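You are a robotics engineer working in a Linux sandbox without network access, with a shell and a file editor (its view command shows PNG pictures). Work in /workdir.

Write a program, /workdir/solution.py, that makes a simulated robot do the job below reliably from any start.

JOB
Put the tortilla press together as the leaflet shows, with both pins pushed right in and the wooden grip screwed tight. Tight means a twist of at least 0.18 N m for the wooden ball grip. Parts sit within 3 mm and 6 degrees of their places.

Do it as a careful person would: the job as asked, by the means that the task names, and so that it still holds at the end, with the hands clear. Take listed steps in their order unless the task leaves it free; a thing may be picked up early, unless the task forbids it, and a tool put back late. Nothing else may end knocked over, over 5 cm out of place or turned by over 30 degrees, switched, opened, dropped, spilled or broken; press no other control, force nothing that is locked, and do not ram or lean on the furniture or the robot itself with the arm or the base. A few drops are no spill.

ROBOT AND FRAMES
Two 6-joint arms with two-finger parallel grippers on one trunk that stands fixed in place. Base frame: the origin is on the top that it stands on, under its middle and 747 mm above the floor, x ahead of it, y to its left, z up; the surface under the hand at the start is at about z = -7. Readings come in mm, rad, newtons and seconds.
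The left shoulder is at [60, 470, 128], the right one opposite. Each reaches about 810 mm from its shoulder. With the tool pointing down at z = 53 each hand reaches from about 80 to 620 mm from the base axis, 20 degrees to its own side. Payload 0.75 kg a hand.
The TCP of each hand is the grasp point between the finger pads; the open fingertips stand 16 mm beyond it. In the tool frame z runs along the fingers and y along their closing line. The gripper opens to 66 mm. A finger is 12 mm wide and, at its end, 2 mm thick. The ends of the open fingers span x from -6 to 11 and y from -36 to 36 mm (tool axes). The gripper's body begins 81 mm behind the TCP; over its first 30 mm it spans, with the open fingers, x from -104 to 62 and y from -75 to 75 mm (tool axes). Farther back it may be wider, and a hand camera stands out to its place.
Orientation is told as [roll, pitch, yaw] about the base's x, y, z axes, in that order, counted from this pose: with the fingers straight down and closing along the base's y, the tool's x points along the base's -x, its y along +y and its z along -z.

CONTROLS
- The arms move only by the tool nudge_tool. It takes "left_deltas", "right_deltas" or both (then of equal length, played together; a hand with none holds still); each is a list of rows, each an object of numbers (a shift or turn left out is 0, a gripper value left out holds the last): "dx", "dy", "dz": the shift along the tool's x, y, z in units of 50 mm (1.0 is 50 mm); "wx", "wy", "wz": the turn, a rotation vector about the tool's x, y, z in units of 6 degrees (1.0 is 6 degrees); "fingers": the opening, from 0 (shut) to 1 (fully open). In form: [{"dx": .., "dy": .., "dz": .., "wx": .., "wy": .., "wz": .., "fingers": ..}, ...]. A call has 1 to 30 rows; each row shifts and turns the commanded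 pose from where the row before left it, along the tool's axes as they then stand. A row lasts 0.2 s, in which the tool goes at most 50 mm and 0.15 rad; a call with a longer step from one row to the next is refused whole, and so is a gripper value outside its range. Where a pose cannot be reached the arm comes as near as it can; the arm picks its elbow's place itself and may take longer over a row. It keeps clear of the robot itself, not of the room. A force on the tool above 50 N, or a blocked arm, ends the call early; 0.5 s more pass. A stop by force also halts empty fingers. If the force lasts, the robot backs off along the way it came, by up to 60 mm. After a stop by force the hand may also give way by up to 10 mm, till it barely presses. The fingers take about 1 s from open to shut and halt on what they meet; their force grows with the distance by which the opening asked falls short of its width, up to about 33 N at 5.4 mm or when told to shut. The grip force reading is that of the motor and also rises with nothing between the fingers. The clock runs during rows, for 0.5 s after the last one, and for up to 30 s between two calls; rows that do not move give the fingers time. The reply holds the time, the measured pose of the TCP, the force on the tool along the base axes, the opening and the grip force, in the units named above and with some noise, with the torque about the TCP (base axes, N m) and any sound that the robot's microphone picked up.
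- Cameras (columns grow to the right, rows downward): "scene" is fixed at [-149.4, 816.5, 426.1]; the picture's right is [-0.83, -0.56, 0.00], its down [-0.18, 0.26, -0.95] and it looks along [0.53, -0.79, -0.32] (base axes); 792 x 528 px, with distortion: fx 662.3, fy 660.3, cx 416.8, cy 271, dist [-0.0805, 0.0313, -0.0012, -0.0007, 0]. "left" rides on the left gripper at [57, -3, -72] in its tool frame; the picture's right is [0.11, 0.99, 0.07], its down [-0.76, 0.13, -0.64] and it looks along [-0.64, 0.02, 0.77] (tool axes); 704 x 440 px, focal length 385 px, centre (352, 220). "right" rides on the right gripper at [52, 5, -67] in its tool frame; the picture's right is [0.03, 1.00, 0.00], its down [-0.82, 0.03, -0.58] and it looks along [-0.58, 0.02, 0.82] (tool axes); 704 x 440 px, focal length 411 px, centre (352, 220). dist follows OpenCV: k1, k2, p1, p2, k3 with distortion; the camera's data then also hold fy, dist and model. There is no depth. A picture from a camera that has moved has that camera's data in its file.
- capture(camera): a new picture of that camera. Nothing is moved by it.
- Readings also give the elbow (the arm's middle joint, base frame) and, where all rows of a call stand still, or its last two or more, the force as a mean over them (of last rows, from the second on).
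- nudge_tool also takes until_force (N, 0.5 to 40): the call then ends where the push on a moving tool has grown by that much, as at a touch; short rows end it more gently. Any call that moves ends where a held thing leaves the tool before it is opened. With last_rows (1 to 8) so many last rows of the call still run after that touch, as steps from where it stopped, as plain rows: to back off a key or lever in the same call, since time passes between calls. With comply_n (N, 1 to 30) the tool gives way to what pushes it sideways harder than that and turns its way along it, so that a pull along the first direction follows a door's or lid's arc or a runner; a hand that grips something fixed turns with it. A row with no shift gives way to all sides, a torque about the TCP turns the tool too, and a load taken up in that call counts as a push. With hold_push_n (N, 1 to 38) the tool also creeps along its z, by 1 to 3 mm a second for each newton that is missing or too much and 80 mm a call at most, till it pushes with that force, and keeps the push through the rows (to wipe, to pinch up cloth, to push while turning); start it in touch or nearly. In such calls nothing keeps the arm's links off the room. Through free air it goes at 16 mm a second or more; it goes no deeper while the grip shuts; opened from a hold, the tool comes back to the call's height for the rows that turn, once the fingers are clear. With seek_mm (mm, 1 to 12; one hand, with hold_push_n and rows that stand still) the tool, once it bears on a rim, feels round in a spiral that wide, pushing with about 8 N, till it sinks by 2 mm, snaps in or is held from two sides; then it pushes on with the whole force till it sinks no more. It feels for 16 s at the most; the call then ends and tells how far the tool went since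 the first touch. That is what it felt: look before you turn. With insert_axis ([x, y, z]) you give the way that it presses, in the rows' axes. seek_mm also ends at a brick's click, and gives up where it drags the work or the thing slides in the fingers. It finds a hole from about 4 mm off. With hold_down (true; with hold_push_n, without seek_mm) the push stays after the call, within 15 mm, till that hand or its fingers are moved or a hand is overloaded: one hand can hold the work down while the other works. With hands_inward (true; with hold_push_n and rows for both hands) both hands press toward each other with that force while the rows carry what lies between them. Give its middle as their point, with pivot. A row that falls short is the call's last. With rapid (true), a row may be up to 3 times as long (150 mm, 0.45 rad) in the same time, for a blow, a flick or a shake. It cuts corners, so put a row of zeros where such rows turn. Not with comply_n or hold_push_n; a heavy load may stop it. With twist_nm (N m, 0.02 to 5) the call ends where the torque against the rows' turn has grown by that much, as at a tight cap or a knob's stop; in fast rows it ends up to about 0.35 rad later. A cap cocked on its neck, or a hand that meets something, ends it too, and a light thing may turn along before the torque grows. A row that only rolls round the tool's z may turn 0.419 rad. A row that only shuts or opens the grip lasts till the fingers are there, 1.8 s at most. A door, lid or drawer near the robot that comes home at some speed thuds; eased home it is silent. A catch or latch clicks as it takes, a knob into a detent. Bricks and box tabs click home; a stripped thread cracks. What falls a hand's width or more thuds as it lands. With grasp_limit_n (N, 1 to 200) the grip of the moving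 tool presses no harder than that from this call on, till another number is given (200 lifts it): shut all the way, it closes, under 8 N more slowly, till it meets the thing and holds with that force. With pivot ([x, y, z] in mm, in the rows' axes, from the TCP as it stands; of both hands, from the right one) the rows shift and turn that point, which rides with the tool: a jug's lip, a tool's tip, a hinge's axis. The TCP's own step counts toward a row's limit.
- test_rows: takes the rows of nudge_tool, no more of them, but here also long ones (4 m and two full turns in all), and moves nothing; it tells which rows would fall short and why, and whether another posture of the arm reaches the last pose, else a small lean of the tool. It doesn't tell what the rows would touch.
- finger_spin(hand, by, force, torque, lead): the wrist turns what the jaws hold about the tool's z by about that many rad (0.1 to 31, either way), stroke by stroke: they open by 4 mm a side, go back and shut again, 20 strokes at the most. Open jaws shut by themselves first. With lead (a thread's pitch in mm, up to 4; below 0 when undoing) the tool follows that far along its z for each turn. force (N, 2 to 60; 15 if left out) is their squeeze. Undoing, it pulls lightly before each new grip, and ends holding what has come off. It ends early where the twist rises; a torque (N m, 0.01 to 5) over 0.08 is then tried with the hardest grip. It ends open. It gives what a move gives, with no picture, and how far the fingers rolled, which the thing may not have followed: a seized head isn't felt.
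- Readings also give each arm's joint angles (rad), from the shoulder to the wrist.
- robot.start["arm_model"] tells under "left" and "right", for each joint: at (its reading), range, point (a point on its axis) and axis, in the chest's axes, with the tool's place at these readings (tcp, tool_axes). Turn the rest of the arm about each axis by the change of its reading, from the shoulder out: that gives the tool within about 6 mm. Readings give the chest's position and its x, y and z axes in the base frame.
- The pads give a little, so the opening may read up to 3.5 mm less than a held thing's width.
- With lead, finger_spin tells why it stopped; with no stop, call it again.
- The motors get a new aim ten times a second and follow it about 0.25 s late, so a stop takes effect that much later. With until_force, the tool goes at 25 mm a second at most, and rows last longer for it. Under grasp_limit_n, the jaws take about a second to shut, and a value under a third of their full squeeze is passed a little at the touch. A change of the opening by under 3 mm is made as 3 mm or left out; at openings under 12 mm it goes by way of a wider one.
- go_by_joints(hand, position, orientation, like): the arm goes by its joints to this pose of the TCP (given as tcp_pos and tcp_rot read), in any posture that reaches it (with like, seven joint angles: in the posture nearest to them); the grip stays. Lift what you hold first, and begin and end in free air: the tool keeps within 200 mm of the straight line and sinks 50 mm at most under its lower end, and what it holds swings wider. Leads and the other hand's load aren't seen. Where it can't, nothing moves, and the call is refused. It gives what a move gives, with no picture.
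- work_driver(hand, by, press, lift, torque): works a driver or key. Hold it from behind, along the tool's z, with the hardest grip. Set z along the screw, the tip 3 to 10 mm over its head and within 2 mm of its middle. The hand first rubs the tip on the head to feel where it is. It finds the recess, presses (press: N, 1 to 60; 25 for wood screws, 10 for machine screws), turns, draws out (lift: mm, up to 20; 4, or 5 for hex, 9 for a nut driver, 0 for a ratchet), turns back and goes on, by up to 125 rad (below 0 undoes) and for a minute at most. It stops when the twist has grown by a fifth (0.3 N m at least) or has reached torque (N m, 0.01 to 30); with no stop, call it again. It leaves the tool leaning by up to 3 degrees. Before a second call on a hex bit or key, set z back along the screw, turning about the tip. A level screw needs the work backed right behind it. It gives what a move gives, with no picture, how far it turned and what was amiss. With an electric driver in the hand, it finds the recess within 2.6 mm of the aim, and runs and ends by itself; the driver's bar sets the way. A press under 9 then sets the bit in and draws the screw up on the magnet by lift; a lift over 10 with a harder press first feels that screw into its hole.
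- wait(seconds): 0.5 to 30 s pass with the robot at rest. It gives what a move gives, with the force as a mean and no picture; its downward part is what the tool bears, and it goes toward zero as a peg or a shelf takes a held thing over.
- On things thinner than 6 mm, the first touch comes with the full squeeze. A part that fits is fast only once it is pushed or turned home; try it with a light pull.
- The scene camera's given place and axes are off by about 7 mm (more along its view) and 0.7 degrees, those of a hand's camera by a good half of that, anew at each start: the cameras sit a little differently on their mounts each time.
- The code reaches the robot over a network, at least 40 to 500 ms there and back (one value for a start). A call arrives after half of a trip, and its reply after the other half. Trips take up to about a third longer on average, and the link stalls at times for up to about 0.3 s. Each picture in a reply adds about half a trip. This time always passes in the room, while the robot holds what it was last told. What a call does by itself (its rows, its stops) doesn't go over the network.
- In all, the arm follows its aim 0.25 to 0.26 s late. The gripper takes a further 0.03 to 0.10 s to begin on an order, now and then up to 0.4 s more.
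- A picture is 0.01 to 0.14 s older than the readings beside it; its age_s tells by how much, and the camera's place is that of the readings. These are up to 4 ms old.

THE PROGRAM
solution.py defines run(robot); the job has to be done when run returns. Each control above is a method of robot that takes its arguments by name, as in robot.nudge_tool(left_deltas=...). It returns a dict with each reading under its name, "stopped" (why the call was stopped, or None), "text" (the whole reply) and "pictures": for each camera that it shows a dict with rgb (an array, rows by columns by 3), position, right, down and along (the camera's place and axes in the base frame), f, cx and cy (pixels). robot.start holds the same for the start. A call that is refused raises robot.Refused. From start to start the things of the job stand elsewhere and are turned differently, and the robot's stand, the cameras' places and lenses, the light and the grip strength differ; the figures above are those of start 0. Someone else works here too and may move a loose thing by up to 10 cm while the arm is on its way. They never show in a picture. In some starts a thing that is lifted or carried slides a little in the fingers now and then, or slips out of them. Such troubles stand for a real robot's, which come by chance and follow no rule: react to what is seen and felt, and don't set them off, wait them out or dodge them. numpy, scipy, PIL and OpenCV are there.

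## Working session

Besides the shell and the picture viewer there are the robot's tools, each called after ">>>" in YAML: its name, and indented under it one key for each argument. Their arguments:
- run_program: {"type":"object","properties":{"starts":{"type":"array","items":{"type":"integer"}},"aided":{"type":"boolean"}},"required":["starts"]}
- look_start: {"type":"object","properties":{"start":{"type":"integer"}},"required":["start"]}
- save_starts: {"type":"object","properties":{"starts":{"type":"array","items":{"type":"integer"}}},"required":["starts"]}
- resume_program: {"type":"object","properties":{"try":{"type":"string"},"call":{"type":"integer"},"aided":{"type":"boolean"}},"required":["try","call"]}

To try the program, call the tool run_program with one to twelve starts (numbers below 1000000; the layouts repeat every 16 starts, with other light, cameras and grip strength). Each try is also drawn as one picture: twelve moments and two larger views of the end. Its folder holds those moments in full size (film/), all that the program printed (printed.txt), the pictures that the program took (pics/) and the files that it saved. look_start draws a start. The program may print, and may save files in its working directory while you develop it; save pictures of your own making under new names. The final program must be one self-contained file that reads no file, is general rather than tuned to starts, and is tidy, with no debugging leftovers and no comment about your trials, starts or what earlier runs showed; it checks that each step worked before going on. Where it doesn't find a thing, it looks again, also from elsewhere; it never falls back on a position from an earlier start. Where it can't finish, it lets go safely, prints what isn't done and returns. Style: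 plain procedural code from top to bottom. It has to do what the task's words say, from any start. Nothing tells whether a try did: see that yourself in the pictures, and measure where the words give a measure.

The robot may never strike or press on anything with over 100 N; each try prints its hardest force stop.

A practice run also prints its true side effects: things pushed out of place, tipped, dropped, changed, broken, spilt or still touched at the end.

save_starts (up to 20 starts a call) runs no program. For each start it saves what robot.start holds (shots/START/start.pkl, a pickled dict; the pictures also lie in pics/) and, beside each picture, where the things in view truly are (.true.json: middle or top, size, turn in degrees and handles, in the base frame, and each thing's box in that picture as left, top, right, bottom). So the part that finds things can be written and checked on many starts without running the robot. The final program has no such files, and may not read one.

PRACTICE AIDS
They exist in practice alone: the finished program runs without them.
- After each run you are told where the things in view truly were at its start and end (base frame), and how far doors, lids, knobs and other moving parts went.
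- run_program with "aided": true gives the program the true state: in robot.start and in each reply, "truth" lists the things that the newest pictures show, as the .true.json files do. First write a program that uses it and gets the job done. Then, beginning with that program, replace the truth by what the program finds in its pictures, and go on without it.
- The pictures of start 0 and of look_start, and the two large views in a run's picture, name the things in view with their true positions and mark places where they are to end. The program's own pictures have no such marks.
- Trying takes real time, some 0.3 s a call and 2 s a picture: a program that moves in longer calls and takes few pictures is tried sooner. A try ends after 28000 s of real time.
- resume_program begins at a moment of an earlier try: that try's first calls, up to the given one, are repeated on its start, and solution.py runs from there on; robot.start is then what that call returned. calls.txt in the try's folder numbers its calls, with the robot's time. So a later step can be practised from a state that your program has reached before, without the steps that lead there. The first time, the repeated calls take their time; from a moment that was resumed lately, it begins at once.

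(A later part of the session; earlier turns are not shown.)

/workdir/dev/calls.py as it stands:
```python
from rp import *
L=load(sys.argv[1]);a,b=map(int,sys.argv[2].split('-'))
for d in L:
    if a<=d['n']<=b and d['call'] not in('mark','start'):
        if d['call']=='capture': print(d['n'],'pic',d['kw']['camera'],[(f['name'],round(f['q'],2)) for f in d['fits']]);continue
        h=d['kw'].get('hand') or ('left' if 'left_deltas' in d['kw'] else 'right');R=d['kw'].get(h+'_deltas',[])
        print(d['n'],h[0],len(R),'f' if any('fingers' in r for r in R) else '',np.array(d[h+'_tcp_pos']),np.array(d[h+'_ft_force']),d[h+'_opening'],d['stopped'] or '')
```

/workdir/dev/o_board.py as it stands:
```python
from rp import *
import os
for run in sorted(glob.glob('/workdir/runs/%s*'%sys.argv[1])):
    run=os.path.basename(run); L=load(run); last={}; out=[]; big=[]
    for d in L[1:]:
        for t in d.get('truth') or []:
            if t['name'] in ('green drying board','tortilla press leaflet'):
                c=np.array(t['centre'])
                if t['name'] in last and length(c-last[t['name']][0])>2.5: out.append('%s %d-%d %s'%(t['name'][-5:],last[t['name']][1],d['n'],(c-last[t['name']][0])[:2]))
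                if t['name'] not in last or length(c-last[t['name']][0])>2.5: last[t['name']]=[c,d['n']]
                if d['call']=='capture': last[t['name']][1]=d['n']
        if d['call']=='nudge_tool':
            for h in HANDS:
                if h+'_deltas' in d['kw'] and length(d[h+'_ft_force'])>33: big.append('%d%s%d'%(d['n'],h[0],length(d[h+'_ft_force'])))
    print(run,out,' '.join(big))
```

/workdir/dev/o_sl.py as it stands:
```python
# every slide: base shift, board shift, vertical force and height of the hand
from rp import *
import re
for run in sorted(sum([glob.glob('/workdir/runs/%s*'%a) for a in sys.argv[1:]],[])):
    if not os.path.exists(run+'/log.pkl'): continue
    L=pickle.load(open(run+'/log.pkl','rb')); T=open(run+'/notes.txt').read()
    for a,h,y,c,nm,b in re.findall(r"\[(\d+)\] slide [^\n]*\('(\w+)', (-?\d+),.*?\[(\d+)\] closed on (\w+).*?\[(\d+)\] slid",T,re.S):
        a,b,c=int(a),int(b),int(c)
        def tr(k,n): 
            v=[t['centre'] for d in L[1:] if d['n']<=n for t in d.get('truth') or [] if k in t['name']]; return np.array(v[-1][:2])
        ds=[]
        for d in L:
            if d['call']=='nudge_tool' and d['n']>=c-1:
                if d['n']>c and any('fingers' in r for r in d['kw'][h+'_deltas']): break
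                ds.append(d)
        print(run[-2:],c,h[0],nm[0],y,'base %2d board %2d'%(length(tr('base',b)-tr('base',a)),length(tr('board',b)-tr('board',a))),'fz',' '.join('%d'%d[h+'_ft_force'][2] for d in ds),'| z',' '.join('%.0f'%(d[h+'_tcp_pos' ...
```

>>> run_program:
  starts: [73,74,75,76,77,78,79,80,81,82,83,84]
  aided: true

```text
start 73: the program ran to its end; ended at 1052 s after 688 calls; force stops 0; side effects: none; picture: runs/041_start73/film.png
truly, at the start (base frame, mm): tortilla press base middle [274.0, -59.0, 40.0], turned -93.0 degrees; press top plate middle [243.0, 132.0, 21.0], turned -118.0 degrees; hinge pin middle [341.0, -281.0, 18.0], turned -8.0 degrees; press lever middle [319.0, -216.0, 28.0], turned 103.0 degrees; hinge pin middle [391.0, -363.0, 18.0], turned 20.0 degrees; wooden ball grip middle [147.0, 276.0, 27.0], turned 23.0 degrees; window sash middle [641.0, 589.0, 574.0], turned to 0.0 degrees (shut 0.0, open 80.0); green drying board middle [276.0, -60.0, 12.0], turned -78.0 degrees
truly, at the end (base frame, mm): tortilla press base middle [221.0, 9.0, 40.0], turned -101.0 degrees; press top plate middle [235.0, 5.0, 41.0], turned -101.0 degrees; hinge pin middle [125.0, 18.0, 63.0], turned -100.0 degrees; press lever middle [227.0, 9.0, 66.0], turned -101.0 degrees; wooden ball grip middle [324.0, -10.0, 86.0], turned -123.0 degrees; green drying board middle [279.0, -57.0, 12.0], turned -77.0 degrees
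truly, parts that move: window sash turns from 0 (shut) to 80 (open) degrees: 0 at the start, 0 to 0 on the way, 0 at the end
Setback: the fingers have missed the plate.
The tortilla press is put together.

start 74: the program ran to its end; ended at 958 s after 596 calls; force stops 0; side effects: none; picture: runs/041_start74/film.png
truly, at the start (base frame, mm): tortilla press base middle [338.0, 78.0, 42.0], turned -89.0 degrees; press top plate middle [343.0, 280.0, 23.0], turned -152.0 degrees; hinge pin middle [362.0, -268.0, 19.0], turned 92.0 degrees; press lever middle [358.0, -130.0, 27.0], turned -99.0 degrees; hinge pin middle [397.0, -254.0, 19.0], turned 84.0 degrees; wooden ball grip middle [443.0, 403.0, 28.0], turned -9.0 degrees; green drying board middle [345.0, 62.0, 12.0], turned -93.0 degrees; tortilla press leaflet middle [612.0, 60.0, 132.0], turned -92.0 degrees
truly, at the end (base frame, mm): tortilla press base middle [314.0, 49.0, 42.0], turned -75.0 degrees; press top plate middle [328.0, 51.0, 43.0], turned -75.0 degrees; press lever middle [319.0, 50.0, 69.0], turned -75.0 degrees; wooden ball grip middle [419.0, 77.0, 90.0], turned -10.0 degrees; green drying board middle [345.0, 63.0, 12.0], turned -93.0 degrees
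The tortilla press is put together.

start 75: the program ran to its end; ended at 882 s after 559 calls; force stops 0; side effects: none; picture: runs/041_start75/film.png
truly, at the start (base frame, mm): tortilla press base middle [288.0, -23.0, 35.0], turned 66.0 degrees; press top plate middle [302.0, 226.0, 15.0], turned 69.0 degrees; hinge pin middle [223.0, -220.0, 12.0], turned -110.0 degrees; press lever middle [244.0, -141.0, 22.0], turned -106.0 degrees; hinge pin middle [299.0, -317.0, 11.0], turned 117.0 degrees; wooden ball grip middle [443.0, 427.0, 12.0], turned 9.0 degrees
truly, at the end (base frame, mm): tortilla press base middle [264.0, 55.0, 35.0], turned -110.0 degrees; press top plate middle [277.0, 50.0, 36.0], turned -109.0 degrees; hinge pin middle [357.0, 9.0, 32.0], turned -110.0 degrees; press lever middle [269.0, 54.0, 63.0], turned -110.0 degrees; hinge pin middle [163.0, 80.0, 59.0], turned -109.0 degrees; wooden ball grip middle [368.0, 19.0, 84.0], turned 33.0 degrees; green drying board middle [272.0, 3.0, 5.0], turned -100.0 degrees; tortilla press leaflet middle [546.0, -30.0, 125.0], turned -102.0 degrees
The tortilla press is put together.

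start 76: the program ran to its end; ended at 818 s after 469 calls; force stops 0; side effects: none; picture: runs/041_start76/film.png
truly, at the start (base frame, mm): tortilla press base middle [275.0, -2.0, 39.0], turned 5.0 degrees; press top plate middle [355.0, 244.0, 19.0], turned -6.0 degrees; hinge pin middle [288.0, -336.0, 15.0], turned -176.0 degrees; press lever middle [412.0, -130.0, 19.0], turned -8.0 degrees; hinge pin middle [340.0, -266.0, 16.0], turned 23.0 degrees; wooden ball grip middle [293.0, 379.0, 25.0], turned -1.0 degrees
truly, at the end (base frame, mm): tortilla press base middle [247.0, 45.0, 39.0], turned -107.0 degrees; press top plate middle [260.0, 41.0, 40.0], turned -107.0 degrees; hinge pin middle [147.0, 64.0, 62.0], turned -108.0 degrees; press lever middle [252.0, 44.0, 65.0], turned -107.0 degrees; hinge pin middle [340.0, 5.0, 36.0], turned -107.0 degrees; wooden ball grip middle [350.0, 13.0, 86.0], turned 132.0 degrees; green drying board middle [287.0, 36.0, 9.0], turned -97.0 degrees
The tortilla press is put together.

start 77: the program ran to its end; ended at 1203 s after 724 calls; force stops 0; side effects: none; picture: runs/041_start77/film.png
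truly, at the start (base frame, mm): tortilla press base middle [325.0, 74.0, 34.0], turned -82.0 degrees; press top plate middle [335.0, 297.0, 15.0], turned -128.0 degrees; hinge pin middle [323.0, -254.0, 12.0], turned 20.0 degrees; press lever middle [344.0, -106.0, 22.0], turned 85.0 degrees; hinge pin middle [412.0, -283.0, 12.0], turned 66.0 degrees; wooden ball grip middle [393.0, 427.0, 21.0], turned 179.0 degrees; green drying board middle [338.0, 58.0, 6.0], turned -91.0 degrees; tortilla press leaflet middle [609.0, 56.0, 126.0], turned -90.0 degrees
truly, at the end (base frame, mm): tortilla press base middle [319.0, 61.0, 34.0], turned -93.0 degrees; press top plate middle [333.0, 60.0, 35.0], turned -92.0 degrees; hinge pin middle [415.0, 45.0, 32.0], turned -92.0 degrees; press lever middle [325.0, 61.0, 60.0], turned -93.0 degrees; hinge pin middle [222.0, 55.0, 56.0], turned -92.0 degrees; wooden ball grip middle [422.0, 55.0, 79.0], turned -169.0 degrees; green drying board middle [339.0, 59.0, 6.0], turned -91.0 degrees
Setback: the second pin doesn't go through its hinge.
Setback: the fingers have missed the plate.
The tortilla press is put together.

start 78: the program ran to its end; ended at 1034 s after 578 calls; force stops 0; side effects: none; picture: runs/041_start78/film.png
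truly, at the start (base frame, mm): tortilla press base middle [316.0, -7.0, 34.0], turned -104.0 degrees; press top plate middle [406.0, 203.0, 14.0], turned 43.0 degrees; hinge pin middle [298.0, -248.0, 10.0], turned 18.0 degrees; press lever middle [348.0, -127.0, 21.0], turned -97.0 degrees; hinge pin middle [372.0, -312.0, 10.0], turned 133.0 degrees; wooden ball grip middle [464.0, 509.0, 10.0], turned -124.0 degrees
truly, at the end (base frame, mm): tortilla press base middle [312.0, -15.0, 34.0], turned -109.0 degrees; press top plate middle [326.0, -19.0, 35.0], turned -109.0 degrees; hinge pin middle [212.0, 8.0, 58.0], turned -110.0 degrees; press lever middle [318.0, -17.0, 61.0], turned -109.0 degrees; hinge pin middle [405.0, -59.0, 31.0], turned -109.0 degrees; wooden ball grip middle [416.0, -50.0, 82.0], turned -137.0 degrees; green drying board middle [336.0, 39.0, 4.0], turned -95.0 degrees
The tortilla press is put together.

start 79: the program ran to its end; ended at 1007 s after 579 calls; force stops 1, the hardest at 57 N; side effects: none; picture: runs/041_start79/film.png
truly, at the start (base frame, mm): tortilla press base middle [248.0, -79.0, 34.0], turned -61.0 degrees; press top plate middle [242.0, 160.0, 15.0], turned 116.0 degrees; hinge pin middle [335.0, -366.0, 12.0], turned -136.0 degrees; press lever middle [289.0, -224.0, 20.0], turned -90.0 degrees; hinge pin middle [420.0, -307.0, 12.0], turned -25.0 degrees; wooden ball grip middle [281.0, 283.0, 21.0], turned -65.0 degrees; window sash middle [653.0, 548.0, 569.0], turned to 0.0 degrees (shut 0.0, open 80.0)
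truly, at the end (base frame, mm): tortilla press base middle [215.0, 10.0, 34.0], turned -104.0 degrees; press top plate middle [229.0, 11.0, 34.0], turned -106.0 degrees; hinge pin middle [122.0, 23.0, 55.0], turned -104.0 degrees; press lever middle [221.0, 9.0, 58.0], turned -104.0 degrees; hinge pin middle [304.0, -22.0, 31.0], turned -105.0 degrees; wooden ball grip middle [313.0, -14.0, 77.0], turned -143.0 degrees; green drying board middle [273.0, -77.0, 6.0], turned -80.0 degrees; tortilla press leaflet middle [539.0, -40.0, 127.0], turned -79.0 degrees
truly, parts that move: window sash turns from 0 (shut) to 80 (open) degrees: 0 at the start, 0 to 0 on the way, 0 at the end
Setback: the first pin isn't right in.
The tortilla press is put together.

start 80: the program ran to its end; ended at 994 s after 648 calls; force stops 0; side effects: none; picture: runs/041_start80/film.png
truly, at the start (base frame, mm): tortilla press base middle [298.0, -46.0, 34.0], turned -80.0 degrees; press top plate middle [251.0, 152.0, 15.0], turned 121.0 degrees; hinge pin middle [330.0, -316.0, 17.0], turned -80.0 degrees; press lever middle [335.0, -199.0, 22.0], turned 102.0 degrees; hinge pin middle [422.0, -388.0, 11.0], turned -157.0 degrees; wooden ball grip middle [351.0, 331.0, 20.0], turned -158.0 degrees; green drying board middle [313.0, -44.0, 5.0], turned -80.0 degrees; window sash middle [690.0, 624.0, 568.0], turned to 0.0 degrees (shut 0.0, open 80.0)
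truly, at the end (base frame, mm): tortilla press base middle [259.0, 34.0, 34.0], turned -106.0 degrees; press top plate middle [272.0, 31.0, 34.0], turned -107.0 degrees; hinge pin middle [163.0, 51.0, 56.0], turned -107.0 degrees; press lever middle [264.0, 33.0, 59.0], turned -106.0 degrees; hinge pin middle [349.0, -3.0, 31.0], turned -107.0 degrees; wooden ball grip middle [359.0, 6.0, 79.0], turned -49.0 degrees; green drying board middle [313.0, -44.0, 5.0], turned -80.0 degrees
truly, parts that move: window sash turns from 0 (shut) to 80 (open) degrees: 0 at the start, 0 to 0 on the way, 0 at the end
Setback: the first pin is no longer where it was.
Setback: the lever doesn't lie in its place.
The tortilla press is put together.

start 81: the program ran to its end; ended at 897 s after 586 calls; force stops 0; side effects: none; picture: runs/041_start81/film.png
truly, at the start (base frame, mm): tortilla press base middle [342.0, 61.0, 35.0], turned -89.0 degrees; press top plate middle [329.0, 295.0, 16.0], turned -134.0 degrees; hinge pin middle [370.0, -180.0, 12.0], turned -102.0 degrees; press lever middle [360.0, -86.0, 22.0], turned -88.0 degrees; hinge pin middle [476.0, -208.0, 12.0], turned -14.0 degrees; wooden ball grip middle [470.0, 315.0, 21.0], turned 127.0 degrees; green drying board middle [352.0, 77.0, 6.0], turned -88.0 degrees; tortilla press leaflet middle [622.0, 91.0, 126.0], turned -88.0 degrees
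truly, at the end (base frame, mm): tortilla press base middle [315.0, 76.0, 35.0], turned -97.0 degrees; press top plate middle [329.0, 73.0, 35.0], turned -97.0 degrees; hinge pin middle [411.0, 53.0, 32.0], turned -97.0 degrees; press lever middle [320.0, 76.0, 61.0], turned -97.0 degrees; hinge pin middle [217.0, 78.0, 57.0], turned -97.0 degrees; wooden ball grip middle [419.0, 63.0, 80.0], turned -40.0 degrees; green drying board middle [360.0, 93.0, 6.0], turned -87.0 degrees; tortilla press leaflet middle [622.0, 91.0, 126.0], turned -88.0 degrees
Setback: the second pin isn't right in.
The tortilla press is put together.

start 82: the program ran to its end; ended at 2496 s after 1268 calls; force stops 0; side effects: none; picture: runs/041_start82/film.png
truly, at the start (base frame, mm): tortilla press base middle [255.0, 41.0, 40.0], turned -100.0 degrees; press top plate middle [318.0, 270.0, 21.0], turned 157.0 degrees; hinge pin middle [173.0, -305.0, 17.0], turned 46.0 degrees; press lever middle [256.0, -132.0, 26.0], turned -62.0 degrees; hinge pin middle [313.0, -301.0, 17.0], turned -2.0 degrees; wooden ball grip middle [414.0, 377.0, 26.0], turned -169.0 degrees
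truly, at the end (base frame, mm): tortilla press base middle [100.0, 84.0, 37.0], turned -122.0 degrees; press top plate middle [115.0, 80.0, 39.0], turned -125.0 degrees; hinge pin middle [194.0, -264.0, 17.0], turned -89.0 degrees; press lever middle [101.0, 78.0, 64.0], turned -124.0 degrees; hinge pin middle [177.0, 21.0, 41.0], turned -123.0 degrees; wooden ball grip middle [414.0, 378.0, 26.0], turned -169.0 degrees; green drying board middle [264.0, 47.0, 11.0], turned -101.0 degrees
Setback: the second pin has slipped from the fingers.
Setback: the second pin doesn't find its hole.
Setback: the lever has shifted.
Setback: the base isn't where it was.
Setback: the base isn't where it was.
Setback: the second pin doesn't find its hole.
Setback: the base isn't where it was.
Setback: the second pin doesn't find its hole.
Setback: the second pin doesn't find its hole.
Setback: the second pin doesn't find its hole.
Setback: the second pin has slipped from the fingers.
Setback: the base isn't where it was.
Setback: the base isn't where it was.
Setback: the second pin doesn't find its hole.
Setback: the base isn't where it was.
Not fitted: second pin, grip.

start 83: the program ran to its end; ended at 921 s after 553 calls; force stops 0; side effects: none; picture: runs/041_start83/film.png
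truly, at the start (base frame, mm): tortilla press base middle [298.0, 19.0, 40.0], turned -122.0 degrees; press top plate middle [347.0, 230.0, 20.0], turned -166.0 degrees; hinge pin middle [232.0, -181.0, 16.0], turned 133.0 degrees; press lever middle [280.0, -108.0, 25.0], turned -123.0 degrees; hinge pin middle [333.0, -260.0, 17.0], turned -49.0 degrees; wooden ball grip middle [472.0, 235.0, 26.0], turned 23.0 degrees; tortilla press leaflet middle [579.0, -2.0, 130.0], turned -106.0 degrees; green drying board middle [305.0, 46.0, 10.0], turned -103.0 degrees
truly, at the end (base frame, mm): tortilla press base middle [287.0, 62.0, 40.0], turned -106.0 degrees; press top plate middle [301.0, 58.0, 41.0], turned -106.0 degrees; hinge pin middle [383.0, 23.0, 38.0], turned -107.0 degrees; press lever middle [293.0, 61.0, 68.0], turned -106.0 degrees; hinge pin middle [185.0, 80.0, 64.0], turned -105.0 degrees; wooden ball grip middle [393.0, 31.0, 89.0], turned -127.0 degrees; green drying board middle [306.0, 47.0, 10.0], turned -102.0 degrees
Setback: the second pin isn't right in.
The tortilla press is put together.

start 84: the program ran to its end; ended at 787 s after 540 calls; force stops 0; side effects: none; picture: runs/041_start84/film.png
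truly, at the start (base frame, mm): tortilla press base middle [313.0, 49.0, 42.0], turned -98.0 degrees; press top plate middle [385.0, 271.0, 22.0], turned -33.0 degrees; hinge pin middle [309.0, -326.0, 18.0], turned 162.0 degrees; press lever middle [328.0, -120.0, 28.0], turned 93.0 degrees; hinge pin middle [350.0, -276.0, 18.0], turned -153.0 degrees; wooden ball grip middle [425.0, 436.0, 27.0], turned -163.0 degrees
truly, at the end (base frame, mm): tortilla press base middle [282.0, 47.0, 42.0], turned -94.0 degrees; press top plate middle [297.0, 45.0, 43.0], turned -95.0 degrees; hinge pin middle [386.0, 28.0, 39.0], turned -94.0 degrees; press lever middle [289.0, 47.0, 70.0], turned -94.0 degrees; hinge pin middle [177.0, 43.0, 66.0], turned -94.0 degrees; wooden ball grip middle [394.0, 39.0, 91.0], turned -128.0 degrees; green drying board middle [321.0, 65.0, 11.0], turned -90.0 degrees; tortilla press leaflet middle [592.0, 85.0, 131.0], turned -89.0 degrees
The tortilla press is put together.
```

```bash
cd /workdir/dev; cat nt.sh; sh nt.sh 041_start82 | awk 'NR<=150' | cut -c1-170
```

```text
# nt.sh run [from to]
awk -v a=${2:-0} -v b=${3:-99999} '{n=substr($1,2)+0} n>=a && n<=b' /workdir/runs/$1*/notes.txt | sed 's/  */ /g;s/\[ /[/g' | cut -c1-130
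[18] located base True [1.3 1.4 -0.2] [0. 0. 1.] [0.51, 0.42]
[23] located base True [8.3 -0.1 0.5] [0. 0. 1.] [0.37, 0.33]
[23] == base known t=54
[27] located plate True [-1.6 5.9 -2.7] [-0. 0. 1.] [0.46, 0.45]
[36] closed on plate 0.30 [-0.2 -0.2 0.8]
[38] == plate held t=80
[44] not seen 44 base 0.00
[47] not seen 47 base 0.00
[52] not seen 52 base 0.00
[52] between [0.7 -0.7 8.5]
[60] lies plate True [-0.5 0.2 0.3] [-0.1 -0.4 0.4]
[60] == plate t=109
[67] located first pin True [5.2 -0.5 1.3] [-0. 0. 1.] [0.34, 0.43]
[75] located lever True [3.2 0.8 3. ] [0. 0. 1.] [0.52, 0.52, 0.46, 0.46]
[75] slide [256.3 41.1 -100.1] ('left', -96, 7, array([238.6, 58.4]), -109)
[77] steady right [132.5 -282.5 26. ] -4.67
[86] pressing [1.5 0.8 1. ] [-2.7 -3.3 19. ]
[94] closed on base 1.50 [-1. -0.8 0.9]
[112] located base True [1.1 -0.5 -0.1] [-0. 0. 1.] [0.3, 0.26]
[118] located base True [-0.2 1. 0.1] [-0. 0. 1.] [0.46, 0.42]
[118] lies plate True [0.1 0.8 0.6] [-0.1 -0.3 0.3]
[118] slid [239.9 61.3 -109.1]
[122] located first pin True [0.3 0.1 0.7] [-0. 0. 1.] [0.34, 0.44]
[132] closed on first pin -1.50 [0.3 -0.5 1.2]
[134] == first pin held t=254
[152] entered [3.1 0.6 0.3]
[154] push [-42. 0.4 0.1] 11 [240.6 61. -108.8]
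[156] push [-41.4 0.1 -0.9] 11 [241.9 62.1 -107.7]
[156] hold down [-35.3 44.4 30.3] 17
[164] pressing [-2.9 -2.5 -0.4] [-2.7 8.6 40.1]
[167] push [-40. 0. -0.1] 14 [241.7 62.2 -107.6]
[169] push [-38. -0. -0.1] 11 [241.6 62.1 -107.8]
[171] push [-36.5 -0.1 0. ] 15 [241.7 62. -107.6]
[173] push [-33.5 -0. -0. ] 14 [241.6 61.7 -107.6]
[175] push [-29.1 -0.3 0.1] 14 [241.8 62.2 -107.6]
[177] push [-25.6 -0.3 0. ] 17 [241.9 62.2 -107.6]
[179] push [-18.5 -0.3 -0.1] 16 [241.8 62.1 -107.6]
[181] push [-12.6 -0.2 -0.1] 17 [241.8 62.1 -107.6]
[183] push [-5.3 -0.1 -0. ] 17 [242. 62.3 -107.6]
[185] push [-0.6 -0. 0.2] 18 [241.8 61.9 -107.5]
[187] push [-0.5 0. -0.1] 25 [242. 62. -107.4]
[189] push [-0.7 -0. 0. ] 27 [241.9 62.4 -107.3]
[198] checked first pin [-0.7 -0. 0.3]
[198] == first pin t=333
[206] located lever True [1.1 0.2 1.6] [0. 0. 1.] [0.5, 0.51, 0.46, 0.46]
[217] closed on lever 1.10 [-0.4 -0.7 -0.1]
[219] == lever held t=377
[239] between [0.3 -0.2 9.1]
[246] lies lever True [-0.4 0.2 0.5] [0.2 2.8 0.7]
[246] == lever t=412
[268] located second pin True [-4.8 -14.4 13.1] [0. -0. 1.] [0.37, 0.33]
[277] closed on second pin -1.50 [-0.7 -0.3 0.3]
[279] == second pin held t=468
[282] ! stopped in row 5 (right hand): the arm was blocked; the commanded pose is now the measured one
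[282] == setback t=475
[294] not seen 292 base 0.02
[294] not seen 294 base 0.04
[294] located base False [0. 0. 0.] [-0. 0. 1.] [0.02, 0.04]
[315] not seen 315 base 0.13
[315] located base True [0.7 -15.4 9.1] [-0. 0.1 1. ] [0.36, 0.3]
[315] lies plate True [0.6 0.1 1.1] [-0.1 -0.3 -1.6]
[315] not seen 312 lever 0.13
[315] lies lever True [0.6 1.3 0. ] [0.2 2.4 -3.8]
[315] == base known t=534
[319] located second pin False [0. 0. 0.] [0. 0.2 1. ] [0.1, 0.09]
[329] located second pin True [-1.3 1.3 0.3] [-0. 0. 1.] [0.3, 0.36]
[333] located second pin True [-0.8 -1.3 -0.2] [-0. 0. 1.] [0.36, 0.34]
[343] closed on second pin -1.50 [-0.2 -0.4 1.1]
[345] == second pin held t=589
[346] ! right hand out of reach, approached as far as the arm can: row 23 (row 23: the arm would meet the robot's body; short by 1
[347] ! right hand out of reach, approached as far as the arm can: row 1 (row 1: the arm would meet the robot's body; short by 16.
[349] ! right hand out of reach, approached as far as the arm can: row 2 (row 2: the arm would meet the robot's body; short by 4.0
[350] ! right hand out of reach, approached as far as the arm can: row 1 (row 1: the arm would meet the robot's body; short by 4.0
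[360] ! right hand out of reach, approached as far as the arm can: row 2 (row 2: the arm would meet the robot's body; short by 3.0
[361] not seen 361 base 0.18
[372] not seen 372 base 0.15
[372] entered [-32.8 -137. -49.8]
[373] ! right hand out of reach, approached as far as the arm can: row 2 (row 2: the arm would meet the robot's body; short by 4.0
[374] ! right hand out of reach, approached as far as the arm can: row 1 (row 1: the arm would meet the robot's body; short by 5.0
[385] not seen 385 base 0.13
[396] not seen 396 base 0.12
[396] entered [-33. -135.6 -49.6]
[397] ! right hand out of reach, approached as far as the arm can: row 2 (row 2: the arm would meet the robot's body; short by 4.0
[398] ! right hand out of reach, approached as far as the arm can: row 1 (row 1: the arm would meet the robot's body; short by 4.0
[409] not seen 409 base 0.14
[420] not seen 420 base 0.13
[420] entered [-32.1 -134.1 -49.3]
[421] ! right hand out of reach, approached as far as the arm can: row 2 (row 2: the arm would meet the robot's body; short by 4.0
[422] ! right hand out of reach, approached as far as the arm can: row 1 (row 1: the arm would meet the robot's body; short by 5.0
[433] not seen 433 base 0.13
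[444] not seen 444 base 0.13
[444] entered [-32.2 -132.8 -49.4]
[445] ! right hand out of reach, approached as far as the arm can: row 2 (row 2: the arm would meet the robot's body; short by 4.0
[446] ! right hand out of reach, approached as far as the arm can: row 1 (row 1: the arm would meet the robot's body; short by 5.0
[457] not seen 457 base 0.10
[468] not seen 468 base 0.12
[468] entered [-32. -131.8 -49.4]
[469] ! right hand out of reach, approached as far as the arm can: row 2 (row 2: the arm would meet the robot's body; short by 4.0
[470] ! right hand out of reach, approached as far as the arm can: row 1 (row 1: the arm would meet the robot's body; short by 5.0
[481] not seen 481 base 0.08
[492] not seen 492 base 0.07
[492] entered [-32.4 -130.8 -49.3]
[493] ! right hand out of reach, approached as far as the arm can: row 2 (row 2: the arm would meet the robot's body; short by 4.0
[494] ! right hand out of reach, approached as far as the arm can: row 1 (row 1: the arm would meet the robot's body; short by 4.0
[501] ! right hand out of reach, approached as far as the arm can: row 14 (row 14: the arm would meet the robot's body; short by 3
[505] not seen 505 base 0.08
[516] not seen 516 base 0.09
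[516] entered [-33.1 -130.1 -49.2]
[517] ! right hand out of reach, approached as far as the arm can: row 2 (row 2: the arm would meet the robot's body; short by 4.0
[518] ! right hand out of reach, approached as far as the arm can: row 1 (row 1: the arm would meet the robot's body; short by 5.0
[529] not seen 529 base 0.12
[540] not seen 540 base 0.11
[540] entered [-33. -129.3 -49.1]
[540] == setback t=1214
[558] located base True [-7. 5.1 -0.1] [-0. 0.1 1. ] [0.31, 0.32]
[558] lies plate True [-0.6 -0.2 0.7] [-0. -0.3 -1.2]
[558] lies lever True [1.6 0.7 0.1] [-1.2 0.6 -7.5]
[558] == setback t=1249
[568] located base True [-0.3 -0.3 -0. ] [-0. 0.1 1. ] [0.37, 0.24]
[568] lies plate True [0.3 0.3 0.9] [0. -0.3 -1.3]
[568] == base known t=1267
[577] located lever True [4. -3.8 -0.2] [-0. 0. 1.] [0.35, 0.33, 0.27, 0.26]
[585] located lever True [0.1 0.6 1.4] [-0.1 0. 1. ] [0.31, 0.36, 0.28, 0.3]
[598] closed on lever 1.10 [1.3 -0.4 1.3]
[600] == lever held t=1341
[604] not seen 604 base 0.00
[607] not seen 607 base 0.00
[614] between [0.7 1.4 7.6]
[622] lies lever True [0.5 -0.6 0.1] [-0.3 0.7 -0.4]
[622] == lever t=1367
[628] located second pin True [-4.5 -1.8 -1.2] [-0. 0. 1.] [0.32, 0.34]
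[632] located second pin True [0.2 -0.2 0.5] [-0. 0. 1.] [0.33, 0.36]
[645] closed on second pin -1.50 [0.5 -1.3 1.2]
[647] == second pin held t=1414
[648] ! right hand out of reach, approached as far as the arm can: row 14 (row 14: the arm would meet the robot's body; short by 1
[649] not seen 649 base 0.00
[655] located base True [-1.3 -0.1 -0. ] [-0. 0.1 1. ] [0.3, 0.29]
[656] == setback t=1439
[672] located base True [0.4 -0.6 0.1] [-0. 0.1 1. ] [0.29, 0.29]
[672] lies plate True [0.6 0.2 1. ] [0.1 -0.3 -0.1]
[672] lies lever True [-0.1 -0.7 0.2] [-0.2 -0.9 -0.8]
[672] == base known t=1468
[678] located second pin True [-1.9 -0.7 -0.6] [0. 0. 1.] [0.39, 0.33]
[682] located second pin True [-0.3 -0. -1. ] [0. 0. 1.] [0.38, 0.36]
[694] closed on second pin -1.50 [2.9 2.2 3.2]
[696] == second pin held t=1513
[697] ! right hand out of reach, approached as far as the arm can: row 23 (row 23: the arm would meet the robot's body; short by 1
[698] not seen 698 base 0.00
[704] located base True [-2.2 3.9 -0.2] [-0. 0.1 1. ] [0.28, 0.26]
[705] == setback t=1539
```

```bash
cd /workdir/dev; python3 o_board.py 041; python3 o_sl.py 041
```

```text
041_start73 ['board 367-376 [3. 3.]'] 273l41 408l37 430r34 432r47
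041_start74 [] 175l34 360l45 384r35 386r33
041_start75 ['board 93-107 [3. 0.]'] 
041_start76 ['board 243-254 [3. 1.]'] 
041_start77 [] 337l35 338l43 346r35 348r35 350r34
041_start78 [] 
041_start79 [] 247l42 271r34 318l44 435l42 461r33
041_start80 [] 191l40 381l43
041_start81 ['board 162-163 [1. 4.]', 'board 164-165 [2. 3.]', 'board 188-189 [2. 2.]', 'board 400-401 [1. 3.]', 'board 437-438 [2. 4.]'] 175l41
041_start82 [] 164l41
041_start83 [] 109l35 135r33 309l33 310l41
041_start84 [] 168l37 343l33 344l41
73 92 l b -94 base 16 board  0 fz 0 0 0 -1 -3 -1 -3 -4 -4 -5 -8 -3 | z -0 -1 -0 -0 0 0 0 0 0 0
73 199 l b -94 base 61 board  1 fz 0 0 0 -3 -5 -4 -7 -7 -8 -8 -10 -5 | z -0 -1 -1 -0 0 0 1 2 2 2
73 528 r l 67 base 12 board  0 fz 0 0 0 0 -1 -1 -2 -2 -2 0 | z -0 0 1 1 3 3 3 4
74 99 l b 100 base 58 board  2 fz 0 0 3 3 0 -3 -8 -8 -9 -12 -12 -4 | z -1 -1 -2 -2 -1 -1 -0 0 0 -0
74 237 l b -99 base 26 board  0 fz 0 0 0 1 0 0 -3 -4 -7 -9 -9 -6 | z 0 0 1 1 1 1 2 2 2 2
74 431 l l 70 base 37 board  1 fz 0 0 0 -1 -3 -2 -2 -3 0 0 -2 | z -0 0 2 4 4 4 3 3 3
75 102 l b -98 base 94 board  4 fz 0 6 -3 -6 -8 -8 4 3 | z -6 -6 1 3 13 13
75 144 r b 104 base 61 board  1 fz 0 0 -5 -2 -3 -6 -5 -5 -5 -4 | z -1 -2 -1 2 1 1 -2 -1
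75 187 l b -101 base 95 board  1 fz 0 0 -5 -4 -7 -5 -7 -6 -6 -6 -8 0 | z 0 0 1 1 2 3 2 3 1 0
76 99 r b -97 base 90 board  2 fz 0 0 -5 -9 -6 -8 -10 -9 -4 -5 | z -3 -3 -3 1 3 4 3 -2
76 144 l b 102 base 36 board  1 fz 0 0 5 0 0 0 -2 -3 -4 -4 -12 -5 | z 0 -1 -1 -2 -2 -2 1 0 4 3
77 98 l b 98 base 49 board  1 fz 0 -1 1 0 0 0 0 0 0 -2 -9 -6 | z -1 -1 -1 -1 -0 -0 0 1 2 2
77 212 l b -94 base  9 board  0 fz 0 0 0 0 0 -2 -3 -5 -6 -5 | z 0 0 0 0 0 0 0 0
77 521 l l 67 base 38 board  0 fz 0 0 0 -1 -1 -4 -2 -2 -2 0 1 | z 0 0 1 2 3 5 5 5 4
78 100 l b -99 base 39 board  0 fz 0 1 -3 -6 -2 -3 -5 -4 -6 -8 -10 0 | z 0 0 -0 -0 -0 0 0 0 0 0
78 214 l b -100 base 30 board  1 fz 0 0 0 0 1 0 0 -4 -8 -10 -16 -10 | z 0 0 0 0 1 1 1 1 4 2
78 387 r l 71 base 27 board  0 fz 0 1 0 -2 -3 -2 -2 -2 -1 -2 | z 1 2 3 3 3 4 4 4
79 58 r b -91 base 23 board  0 fz 0 0 -1 0 -1 -3 -3 -6 -8 -8 -9 -5 | z 1 1 1 1 1 1 3 4 4 3
79 176 l b -87 base 66 board  0 fz -1 0 0 -4 -5 -8 -10 -11 -11 -7 -7 | z -1 -1 -1 -0 0 5 7 7 7
80 102 r b -94 base 79 board  0 fz 0 3 1 -4 -2 -6 -6 -8 -8 -9 -4 | z 1 0 0 0 0 0 1 1 0
80 447 l l 67 base 11 board  0 fz 0 0 0 0 0 -1 -1 -2 -2 -3 -3 -1 | z 0 -0 0 1 2 2 2 2 2 2
81 98 l b -95 base 41 board  1 fz 0 0 -1 -5 -5 -7 -2 -5 -4 -11 -13 -6 | z 1 0 0 0 1 1 2 3 5 3
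81 226 l b -95 base 68 board  1 fz 0 0 5 0 -4 -7 -8 -10 -8 -10 -11 -8 | z -1 -1 -1 -1 -0 0 1 2 5 2
81 325 l b -95 base 34 board  1 fz 2 5 0 -3 -6 -7 -6 -6 -9 -9 -9 -9 | z -1 -1 -1 -1 -1 -1 -1 -0 2 1
82 94 l b -96 base 24 board  0 fz 0 0 -2 -4 -6 -7 -7 -7 -9 -6 -5 | z 0 0 0 0 1 1 3 3 2
83 173 l b -101 base 39 board  1 fz -1 0 -4 -5 -8 -9 -10 -10 -12 -12 -12 -9 | z 0 1 1 2 2 2 2 3 3 3
83 409 l l 72 base 25 board  0 fz -1 0 0 -1 -2 -2 -1 0 0 -1 0 0 | z 0 1 2 2 4 4 4 4 4 3
84 94 l b -102 base 38 board  1 fz -1 0 -3 -5 -8 -6 -9 -9 -11 -10 -17 -9 | z 0 0 1 1 1 1 2 2 2 2
84 225 l b -102 base 34 board  0 fz 0 0 1 0 -1 -4 -6 -8 -8 -11 -4 | z -1 -2 -3 -3 -2 -2 -2 -2 -2
```

```bash
cd /workdir/dev; python3 calls.py 041_start82 276-292; python3 o_tr.py 041_start82 240-320 base lever "second pin" | cut -c1-200; cat o_tr.py
```

```text
276 r 2  [321.5  -0.7  48.9] [-2.7 -6.9 -0.6] 32.1 
277 r 2 f [321.7  -0.4  48.9] [-3.1 -6.9  0.6] 16.5 
278 r 5  [317.7  -3.5  61.5] [  1.4   2.4 -11. ] 16.8 
279 pic right [('second pin', 0.35)]
280 r 4  [311.   -0.7 108.7] [ -0.5   4.2 -12.5] 17.4 
281 r 10  [174.4  -9.1 117.9] [19.   7.8 -4.8] 17.4 
282 r 6  [168.3 -13.5 100.1] [-0.2 -1.  -2.3] 0.0 stopped in row 5 (right hand): the arm was blocked; the commanded pose is now the measured one
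283 r 2 f [172.3 -14.7 100.3] [-1.2 -1.1 -2.6] 30.0 
284 r 5  [173.1 -11.5 149.6] [-1.1  0.  -2.4] 30.0 
285 l 1  [296.4 395.2 166.5] [ 1.1 -0.3  1.8] 66.0 
286 l 2 f [296.4 395.2 166.4] [ 1.2 -0.9  1.6] 66.0 
287 r 1  [176.8 -12.6 151.3] [-0.7  0.3 -2. ] 30.0 
288 r 2 f [176.8 -12.6 151.3] [ 0.1 -0.6 -2.1] 38.1 
289 r 16  [ 296.2 -400.5  169. ] [3.4 1.6 1.3] 38.1 
290 r 19  [268.5 -39.3 137.5] [-2.8 -4.5 -1.1] 38.1 
291 r 2 f [268.8 -38.6 137. ] [-3.5 -4.2 -0.6] 66.0 
292 pic right [('base', 0.02)]
245 [('base', [240.0, 61.0, 40.0], -107.0, 0, [8.0, 72.0]), ('ever', [245.0, 61.0, 66.0], -107.0, 0, [53.0, 79.0])]
246 [('base', [240.0, 61.0, 40.0], -107.0, 0, [8.0, 72.0]), ('ever', [245.0, 61.0, 66.0], -107.0, 0, [53.0, 79.0])]
250 [('base', [240.0, 61.0, 40.0], -107.0, 0, [8.0, 72.0]), ('ever', [245.0, 61.0, 66.0], -107.0, 0, [53.0, 79.0])]
252 [('base', [240.0, 61.0, 40.0], -107.0, 0, [8.0, 72.0]), ('ever', [245.0, 61.0, 66.0], -107.0, 0, [53.0, 79.0])]
254 [('base', [240.0, 61.0, 40.0], -107.0, 0, [8.0, 72.0]), ('ever', [245.0, 61.0, 66.0], -107.0, 0, [53.0, 79.0])]
256 [('base', [240.0, 61.0, 40.0], -107.0, 0, [8.0, 72.0]), ('ever', [245.0, 61.0, 66.0], -107.0, 0, [53.0, 79.0])]
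258 [('base', [240.0, 61.0, 40.0], -107.0, 0, [8.0, 72.0]), ('ever', [245.0, 61.0, 66.0], -107.0, 0, [53.0, 79.0])]
260 [('base', [240.0, 61.0, 40.0], -107.0, 0, [8.0, 72.0]), ('ever', [245.0, 61.0, 66.0], -107.0, 0, [53.0, 79.0])]
262 [('base', [240.0, 61.0, 40.0], -107.0, 0, [8.0, 72.0]), ('ever', [245.0, 61.0, 66.0], -107.0, 0, [53.0, 79.0])]
264 [('base', [240.0, 61.0, 40.0], -107.0, 0, [8.0, 72.0]), ('ever', [245.0, 61.0, 66.0], -107.0, 0, [53.0, 79.0])]
266 [('base', [240.0, 61.0, 40.0], -107.0, 0, [8.0, 72.0]), ('ever', [245.0, 61.0, 66.0], -107.0, 0, [53.0, 79.0])]
268 [('base', [240.0, 61.0, 40.0], -107.0, 0, [8.0, 72.0]), ('ever', [245.0, 61.0, 66.0], -107.0, 0, [53.0, 79.0])]
270 [('base', [240.0, 61.0, 40.0], -107.0, 0, [8.0, 72.0]), ('ever', [245.0, 61.0, 66.0], -107.0, 0, [53.0, 79.0])]
279 [('base', [237.0, 60.0, 45.0], -109.0, 4, [4.0, 87.0]), ('ever', [242.0, 61.0, 71.0], -109.0, 4, [53.0, 90.0])]
292 [('base', [110.0, 71.0, 38.0], -122.0, 4, [-2.0, 78.0]), ('ever', [108.0, 55.0, 64.0], -130.0, 4, [44.0, 84.0])]
294 [('base', [110.0, 71.0, 38.0], -122.0, 4, [-2.0, 78.0]), ('ever', [108.0, 55.0, 64.0], -130.0, 4, [44.0, 84.0])]
296 [('base', [110.0, 71.0, 38.0], -122.0, 4, [-2.0, 78.0]), ('ever', [108.0, 55.0, 64.0], -130.0, 4, [44.0, 84.0])]
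298 [('base', [110.0, 71.0, 38.0], -122.0, 4, [-2.0, 78.0]), ('ever', [108.0, 55.0, 64.0], -130.0, 4, [44.0, 84.0])]
300 [('base', [110.0, 71.0, 38.0], -122.0, 4, [-2.0, 78.0]), ('ever', [108.0, 55.0, 64.0], -130.0, 4, [44.0, 84.0])]
302 [('base', [110.0, 71.0, 38.0], -122.0, 4, [-2.0, 78.0]), ('ever', [108.0, 55.0, 64.0], -130.0, 4, [44.0, 84.0])]
304 [('base', [110.0, 71.0, 38.0], -122.0, 4, [-2.0, 78.0]), ('ever', [108.0, 55.0, 64.0], -130.0, 4, [44.0, 84.0])]
306 [('base', [110.0, 71.0, 38.0], -122.0, 4, [-2.0, 78.0]), ('ever', [108.0, 55.0, 64.0], -130.0, 4, [44.0, 84.0])]
308 [('base', [110.0, 71.0, 38.0], -122.0, 4, [-2.0, 78.0]), ('ever', [108.0, 55.0, 64.0], -130.0, 4, [44.0, 84.0])]
310 [('base', [110.0, 71.0, 38.0], -122.0, 4, [-2.0, 78.0]), ('ever', [108.0, 55.0, 64.0], -130.0, 4, [44.0, 84.0])]
312 [('base', [110.0, 71.0, 38.0], -122.0, 4, [-2.0, 78.0]), ('ever', [108.0, 55.0, 64.0], -130.0, 4, [44.0, 84.0])]
315 [('base', [110.0, 71.0, 38.0], -122.0, 4, [-2.0, 78.0]), ('ever', [108.0, 55.0, 64.0], -130.0, 4, [44.0, 84.0])]
317 [('base', [110.0, 71.0, 38.0], -122.0, 4, [-2.0, 78.0]), ('ever', [108.0, 55.0, 64.0], -130.0, 4, [44.0, 84.0])]
319 [('base', [110.0, 71.0, 38.0], -122.0, 4, [-2.0, 78.0]), ('ever', [108.0, 55.0, 64.0], -130.0, 4, [44.0, 84.0])]
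from rp import *
L=load(sys.argv[1]);a,b=map(int,sys.argv[2].split('-'))
for d in L:
    if d['call']=='capture' and a<=d['n']<=b:
        print(d['n'],[(t['name'][-4:],t['centre'],t['yaw'],t['tilt'],t['foot_top_z']) for t in d.get('truth') or [] if any(k in t['name'] for k in sys.argv[3:])])
```

View /workdir/runs/041_start82/film.png

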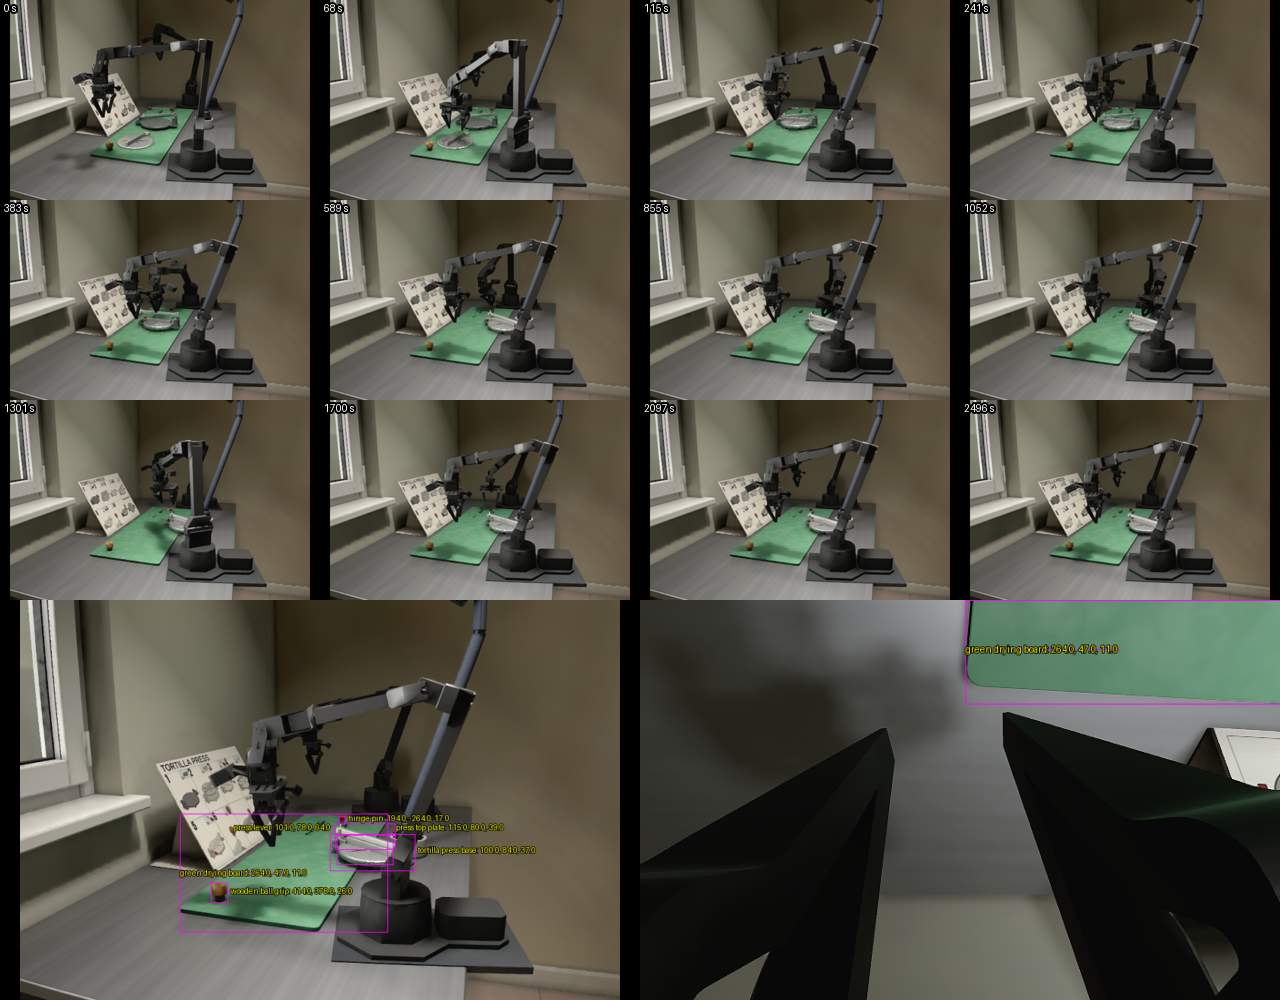

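```bash
cd /workdir/dev; sh nt.sh 041_start79 395 600; echo; sh nt.sh 041_start73 | grep -B6 -A3 setback; echo;  sh nt.sh 041_start77 | grep -B14 -A1 setback;  echo;  sh nt.sh 041_start80 | grep -B7 -A1 setback
```

```text
[395] located second pin True [-6.4 -2.5 4.2] [0. 0. 1.] [0.37, 0.31]
[404] closed on second pin -1.50 [0.6 0.2 1.2]
[406] == second pin held t=706
[423] entered [3.5 0.2 -0.3]
[425] push [-39.5 0.3 -0.1] 9 [210.2 3. -100.6]
[427] push [-39.1 0.2 -0.4] 10 [210.1 3.9 -101.3]
[427] hold down [-43.2 -36.5 28.8] 10
[435] pressing [-4.6 -2. 0.3] [-5.6 14. 39.4]
[438] push [-39.1 0.1 -0.6] 13 [210.1 4.3 -101.5]
[440] push [-37.1 0.1 -0.1] 8 [210.5 4.5 -101.5]
[442] push [-34.9 0.1 -0.1] 17 [210.6 4.3 -101.6]
[444] push [-33.1 -0. -0.1] 20 [210.4 4.4 -101.7]
[446] push [-29.1 -0. -0.1] 19 [210.4 4.5 -101.8]
[448] push [-26.2 0. -0.1] 19 [210.3 4.3 -101.9]
[450] push [-20.3 -0.1 -0.1] 18 [210.5 4.2 -101.9]
[452] push [-14.6 0.1 -0.1] 20 [210.5 4. -101.9]
[454] push [-8.4 0.1 0. ] 19 [210.6 4.4 -101.9]
[456] push [-2.2 0.1 0.5] 16 [210.6 4.1 -101.9]
[458] push [-0.9 0.3 0.1] 24 [210.5 4.4 -102.6]
[460] push [-0.8 0.3 0.1] 24 [210.3 5.2 -103.8]
[462] push [-0.8 0.3 0.1] 33 [210.5 5.7 -104.6]
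[473] checked second pin [-0.5 -0.1 0.2]
[473] == second pin t=795
[479] located base True [-0.3 0.6 -0. ] [-0. 0. 1.] [0.34, 0.27]
[479] lies plate True [7.7 0.2 1. ] [0.3 -0.1 -1. ]
[479] lies lever True [-0.1 -0.7 -0. ] [0.1 -1.1 0.6]
[483] located grip True [4. -1.7 2.6] [0. -0. 1.] [0.52, 0.51]
[493] closed on grip -0.90 [0.1 -0.6 0.1]
[495] == grip held t=839
[501] not seen 500 base 0.00
[505] not seen 504 base 0.00
[517] not seen 516 base 0.00
[517] on stud [0.2 0.7 3.9] [-0.1 0.2] [-0.5 0.1 30.6]
[517] == on stud t=867
[522] not seen 522 base 0.00
[522] stroke True [0. 0.6 3.5] [212.4 5.7 -104.5]
[534] not seen 534 base 0.00
[534] stroke True [-0. 0.7 2.9] [212.5 5.7 -104.5]
[539] not seen 539 base 0.00
[539] stroke True [-0. 0.8 2.1] [212.8 5.8 -104.5]
[550] not seen 550 base 0.00
[550] stroke True [-0. 0.8 1.3] [212.5 5.7 -104.4]
[557] not seen 557 base 0.00
[557] stroke True [-0.3 0.9 0.4] [213. 5.7 -104.3]
[560] ! stopped in row 21 (left hand): the torque grew by the amount asked; the commanded pose is now the measured one
[565] twist 17 0.42 0.07
[568] not seen 568 base 0.00
[568] stroke False [-0.4 0.8 -0.4] [213.2 5.7 -104.3]
[569] == grip t=982
[574] located base True [-0.9 -0. -0. ] [-0. 0. 1.] [0.34, 0.33]
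[574] lies plate True [0.7 0.5 1.3] [0.3 0.1 -1. ]
[574] lies lever True [-0.7 0.4 -0.1] [0.2 1.6 -0.4]
[574] in line plate -1.34
[574] in line lever 0.26
[576] checked first pin [-0.7 0.3 0.3]
[578] checked second pin [-0.4 -0. 0.3]
[579] == end t=1006
[579] cpu 79 s

[18] located base True [6.9 -6.7 0.7] [0. 0. 1.] [0.42, 0.36]
[23] located base True [-2.3 0.5 0.8] [0. 0. 1.] [0.37, 0.37]
[23] == base known t=48
[28] located plate True [9.7 -21.3 21.6] [-0. -0. 1.] [0.21, 0.26]
[40] closed on plate -11.20 [0.3 -1.1 -0.2]
[41] == setback t=76
[52] located base True [0.1 0.7 0.4] [-0. -0. 1.] [0.42, 0.36]
[52] == base known t=94
[63] located plate True [1.3 -1.2 0.2] [-0. 0. 1.] [0.47, 0.57]

[321] entered [6. -0. -0.]
[323] push [-35.6 0. -0.1] 12 [292.9 34.3 -103. ]
[325] push [-31.8 0. 0. ] 12 [292.9 34.2 -103. ]
[327] push [-28.3 0. -0. ] 14 [292.9 34.6 -103.1]
[329] push [-28. 0. -0.] 15 [292.9 35.2 -103.8]
[331] push [-27.8 0.1 -0. ] 14 [292.9 36.5 -104.6]
[331] hold down [-44.5 -37.6 29.7] 15
[338] pressing [-2.6 1.6 -0.1] [-5.5 16.1 39.8]
[341] push [-28.2 0.1 -0.1] 19 [293. 36.9 -104.7]
[343] push [-28.2 0.1 -0.1] 25 [293. 36.7 -104.8]
[345] push [-28.3 0.1 -0.1] 30 [293.1 36.8 -105. ]
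[347] push [-28.2 0.2 -0.1] 35 [292.9 36.6 -105.2]
[349] push [-28.2 0.1 -0.3] 36 [292.2 36.7 -106.3]
[351] push [-28.1 0.3 -0.2] 34 [290.7 36.9 -108.3]
[356] == setback t=571
[374] located base True [0.3 0.4 0. ] [-0. -0. 1.] [0.33, 0.36]
--
[622] stroke True [-0.7 0.3 1.2] [322.6 62.4 -92.8]
[631] stroke True [-0.7 0. 0.2] [322.4 62.2 -92.7]
[633] ! stopped in row 11 (left hand): the torque grew by the amount asked; the commanded pose is now the measured one
[640] twist 17 0.18 0.10
[644] twist 24 0.35 0.10
[647] stroke False [-0.7 -0. -0.2] [322.4 62.2 -92.5]
[648] == grip t=1068
[653] located base True [-2. 1.5 0.1] [0. -0. 1.] [0.34, 0.32]
[653] lies plate True [0.4 0.3 0.5] [0. -0.2 1.1]
[653] lies lever True [-0.4 0. 0.1] [0. -1. 4.7]
[653] in line plate 2.65
[665] blocked (16, 16) [-0.1 1.1 5. ] [-3.5 -6.7 -1. ]
[679] blocked (2.5, 2.5) [-0. 0.8 17.7] [-2.8 -3.7 18. ]
[681] closed on plate -14.30 [0.2 -0.1 18. ]
[682] == setback t=1122
[693] located base True [-0.8 -0.9 -0. ] [0. -0. 1.] [0.31, 0.3]

[102] closed on base 1.50 [-0.9 0.3 1.2]
[120] located base True [2. -1.4 -0.1] [-0. 0. 1.] [0.47, 0.47]
[126] located base True [-0. -2.4 0. ] [-0. 0. 1.] [0.27, 0.21]
[126] lies plate True [0.4 0.5 1. ] [0.2 0.1 -0.3]
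[126] slid [243.4 18.7 -111.3]
[131] located first pin True [0.8 -1.3 -0.2] [-0. 0. 1.] [0.35, 0.37]
[133] not seen 133 first pin 0.06
[133] == setback t=239
[143] located base True [0.5 1.7 0. ] [-0. 0. 1.] [0.46, 0.48]
--
[229] located lever True [1.7 0.2 -0.3] [-0. -0. 1.] [0.49, 0.57, 0.46, 0.43]
[237] located lever True [4.5 2.1 1. ] [0. -0. 1.] [0.48, 0.59, 0.42, 0.41]
[247] closed on lever 0.90 [0.3 0.2 -0.2]
[249] == lever held t=414
[263] between [-0.3 -0.8 10.1]
[275] not seen 274 lever 0.17
[275] lies lever True [0. 3.7 1.1] [1.2 -0.8 -0. ]
[275] == setback t=445
[286] located base True [0.5 1.1 -0. ] [-0. 0. 1.] [0.23, 0.21]
```

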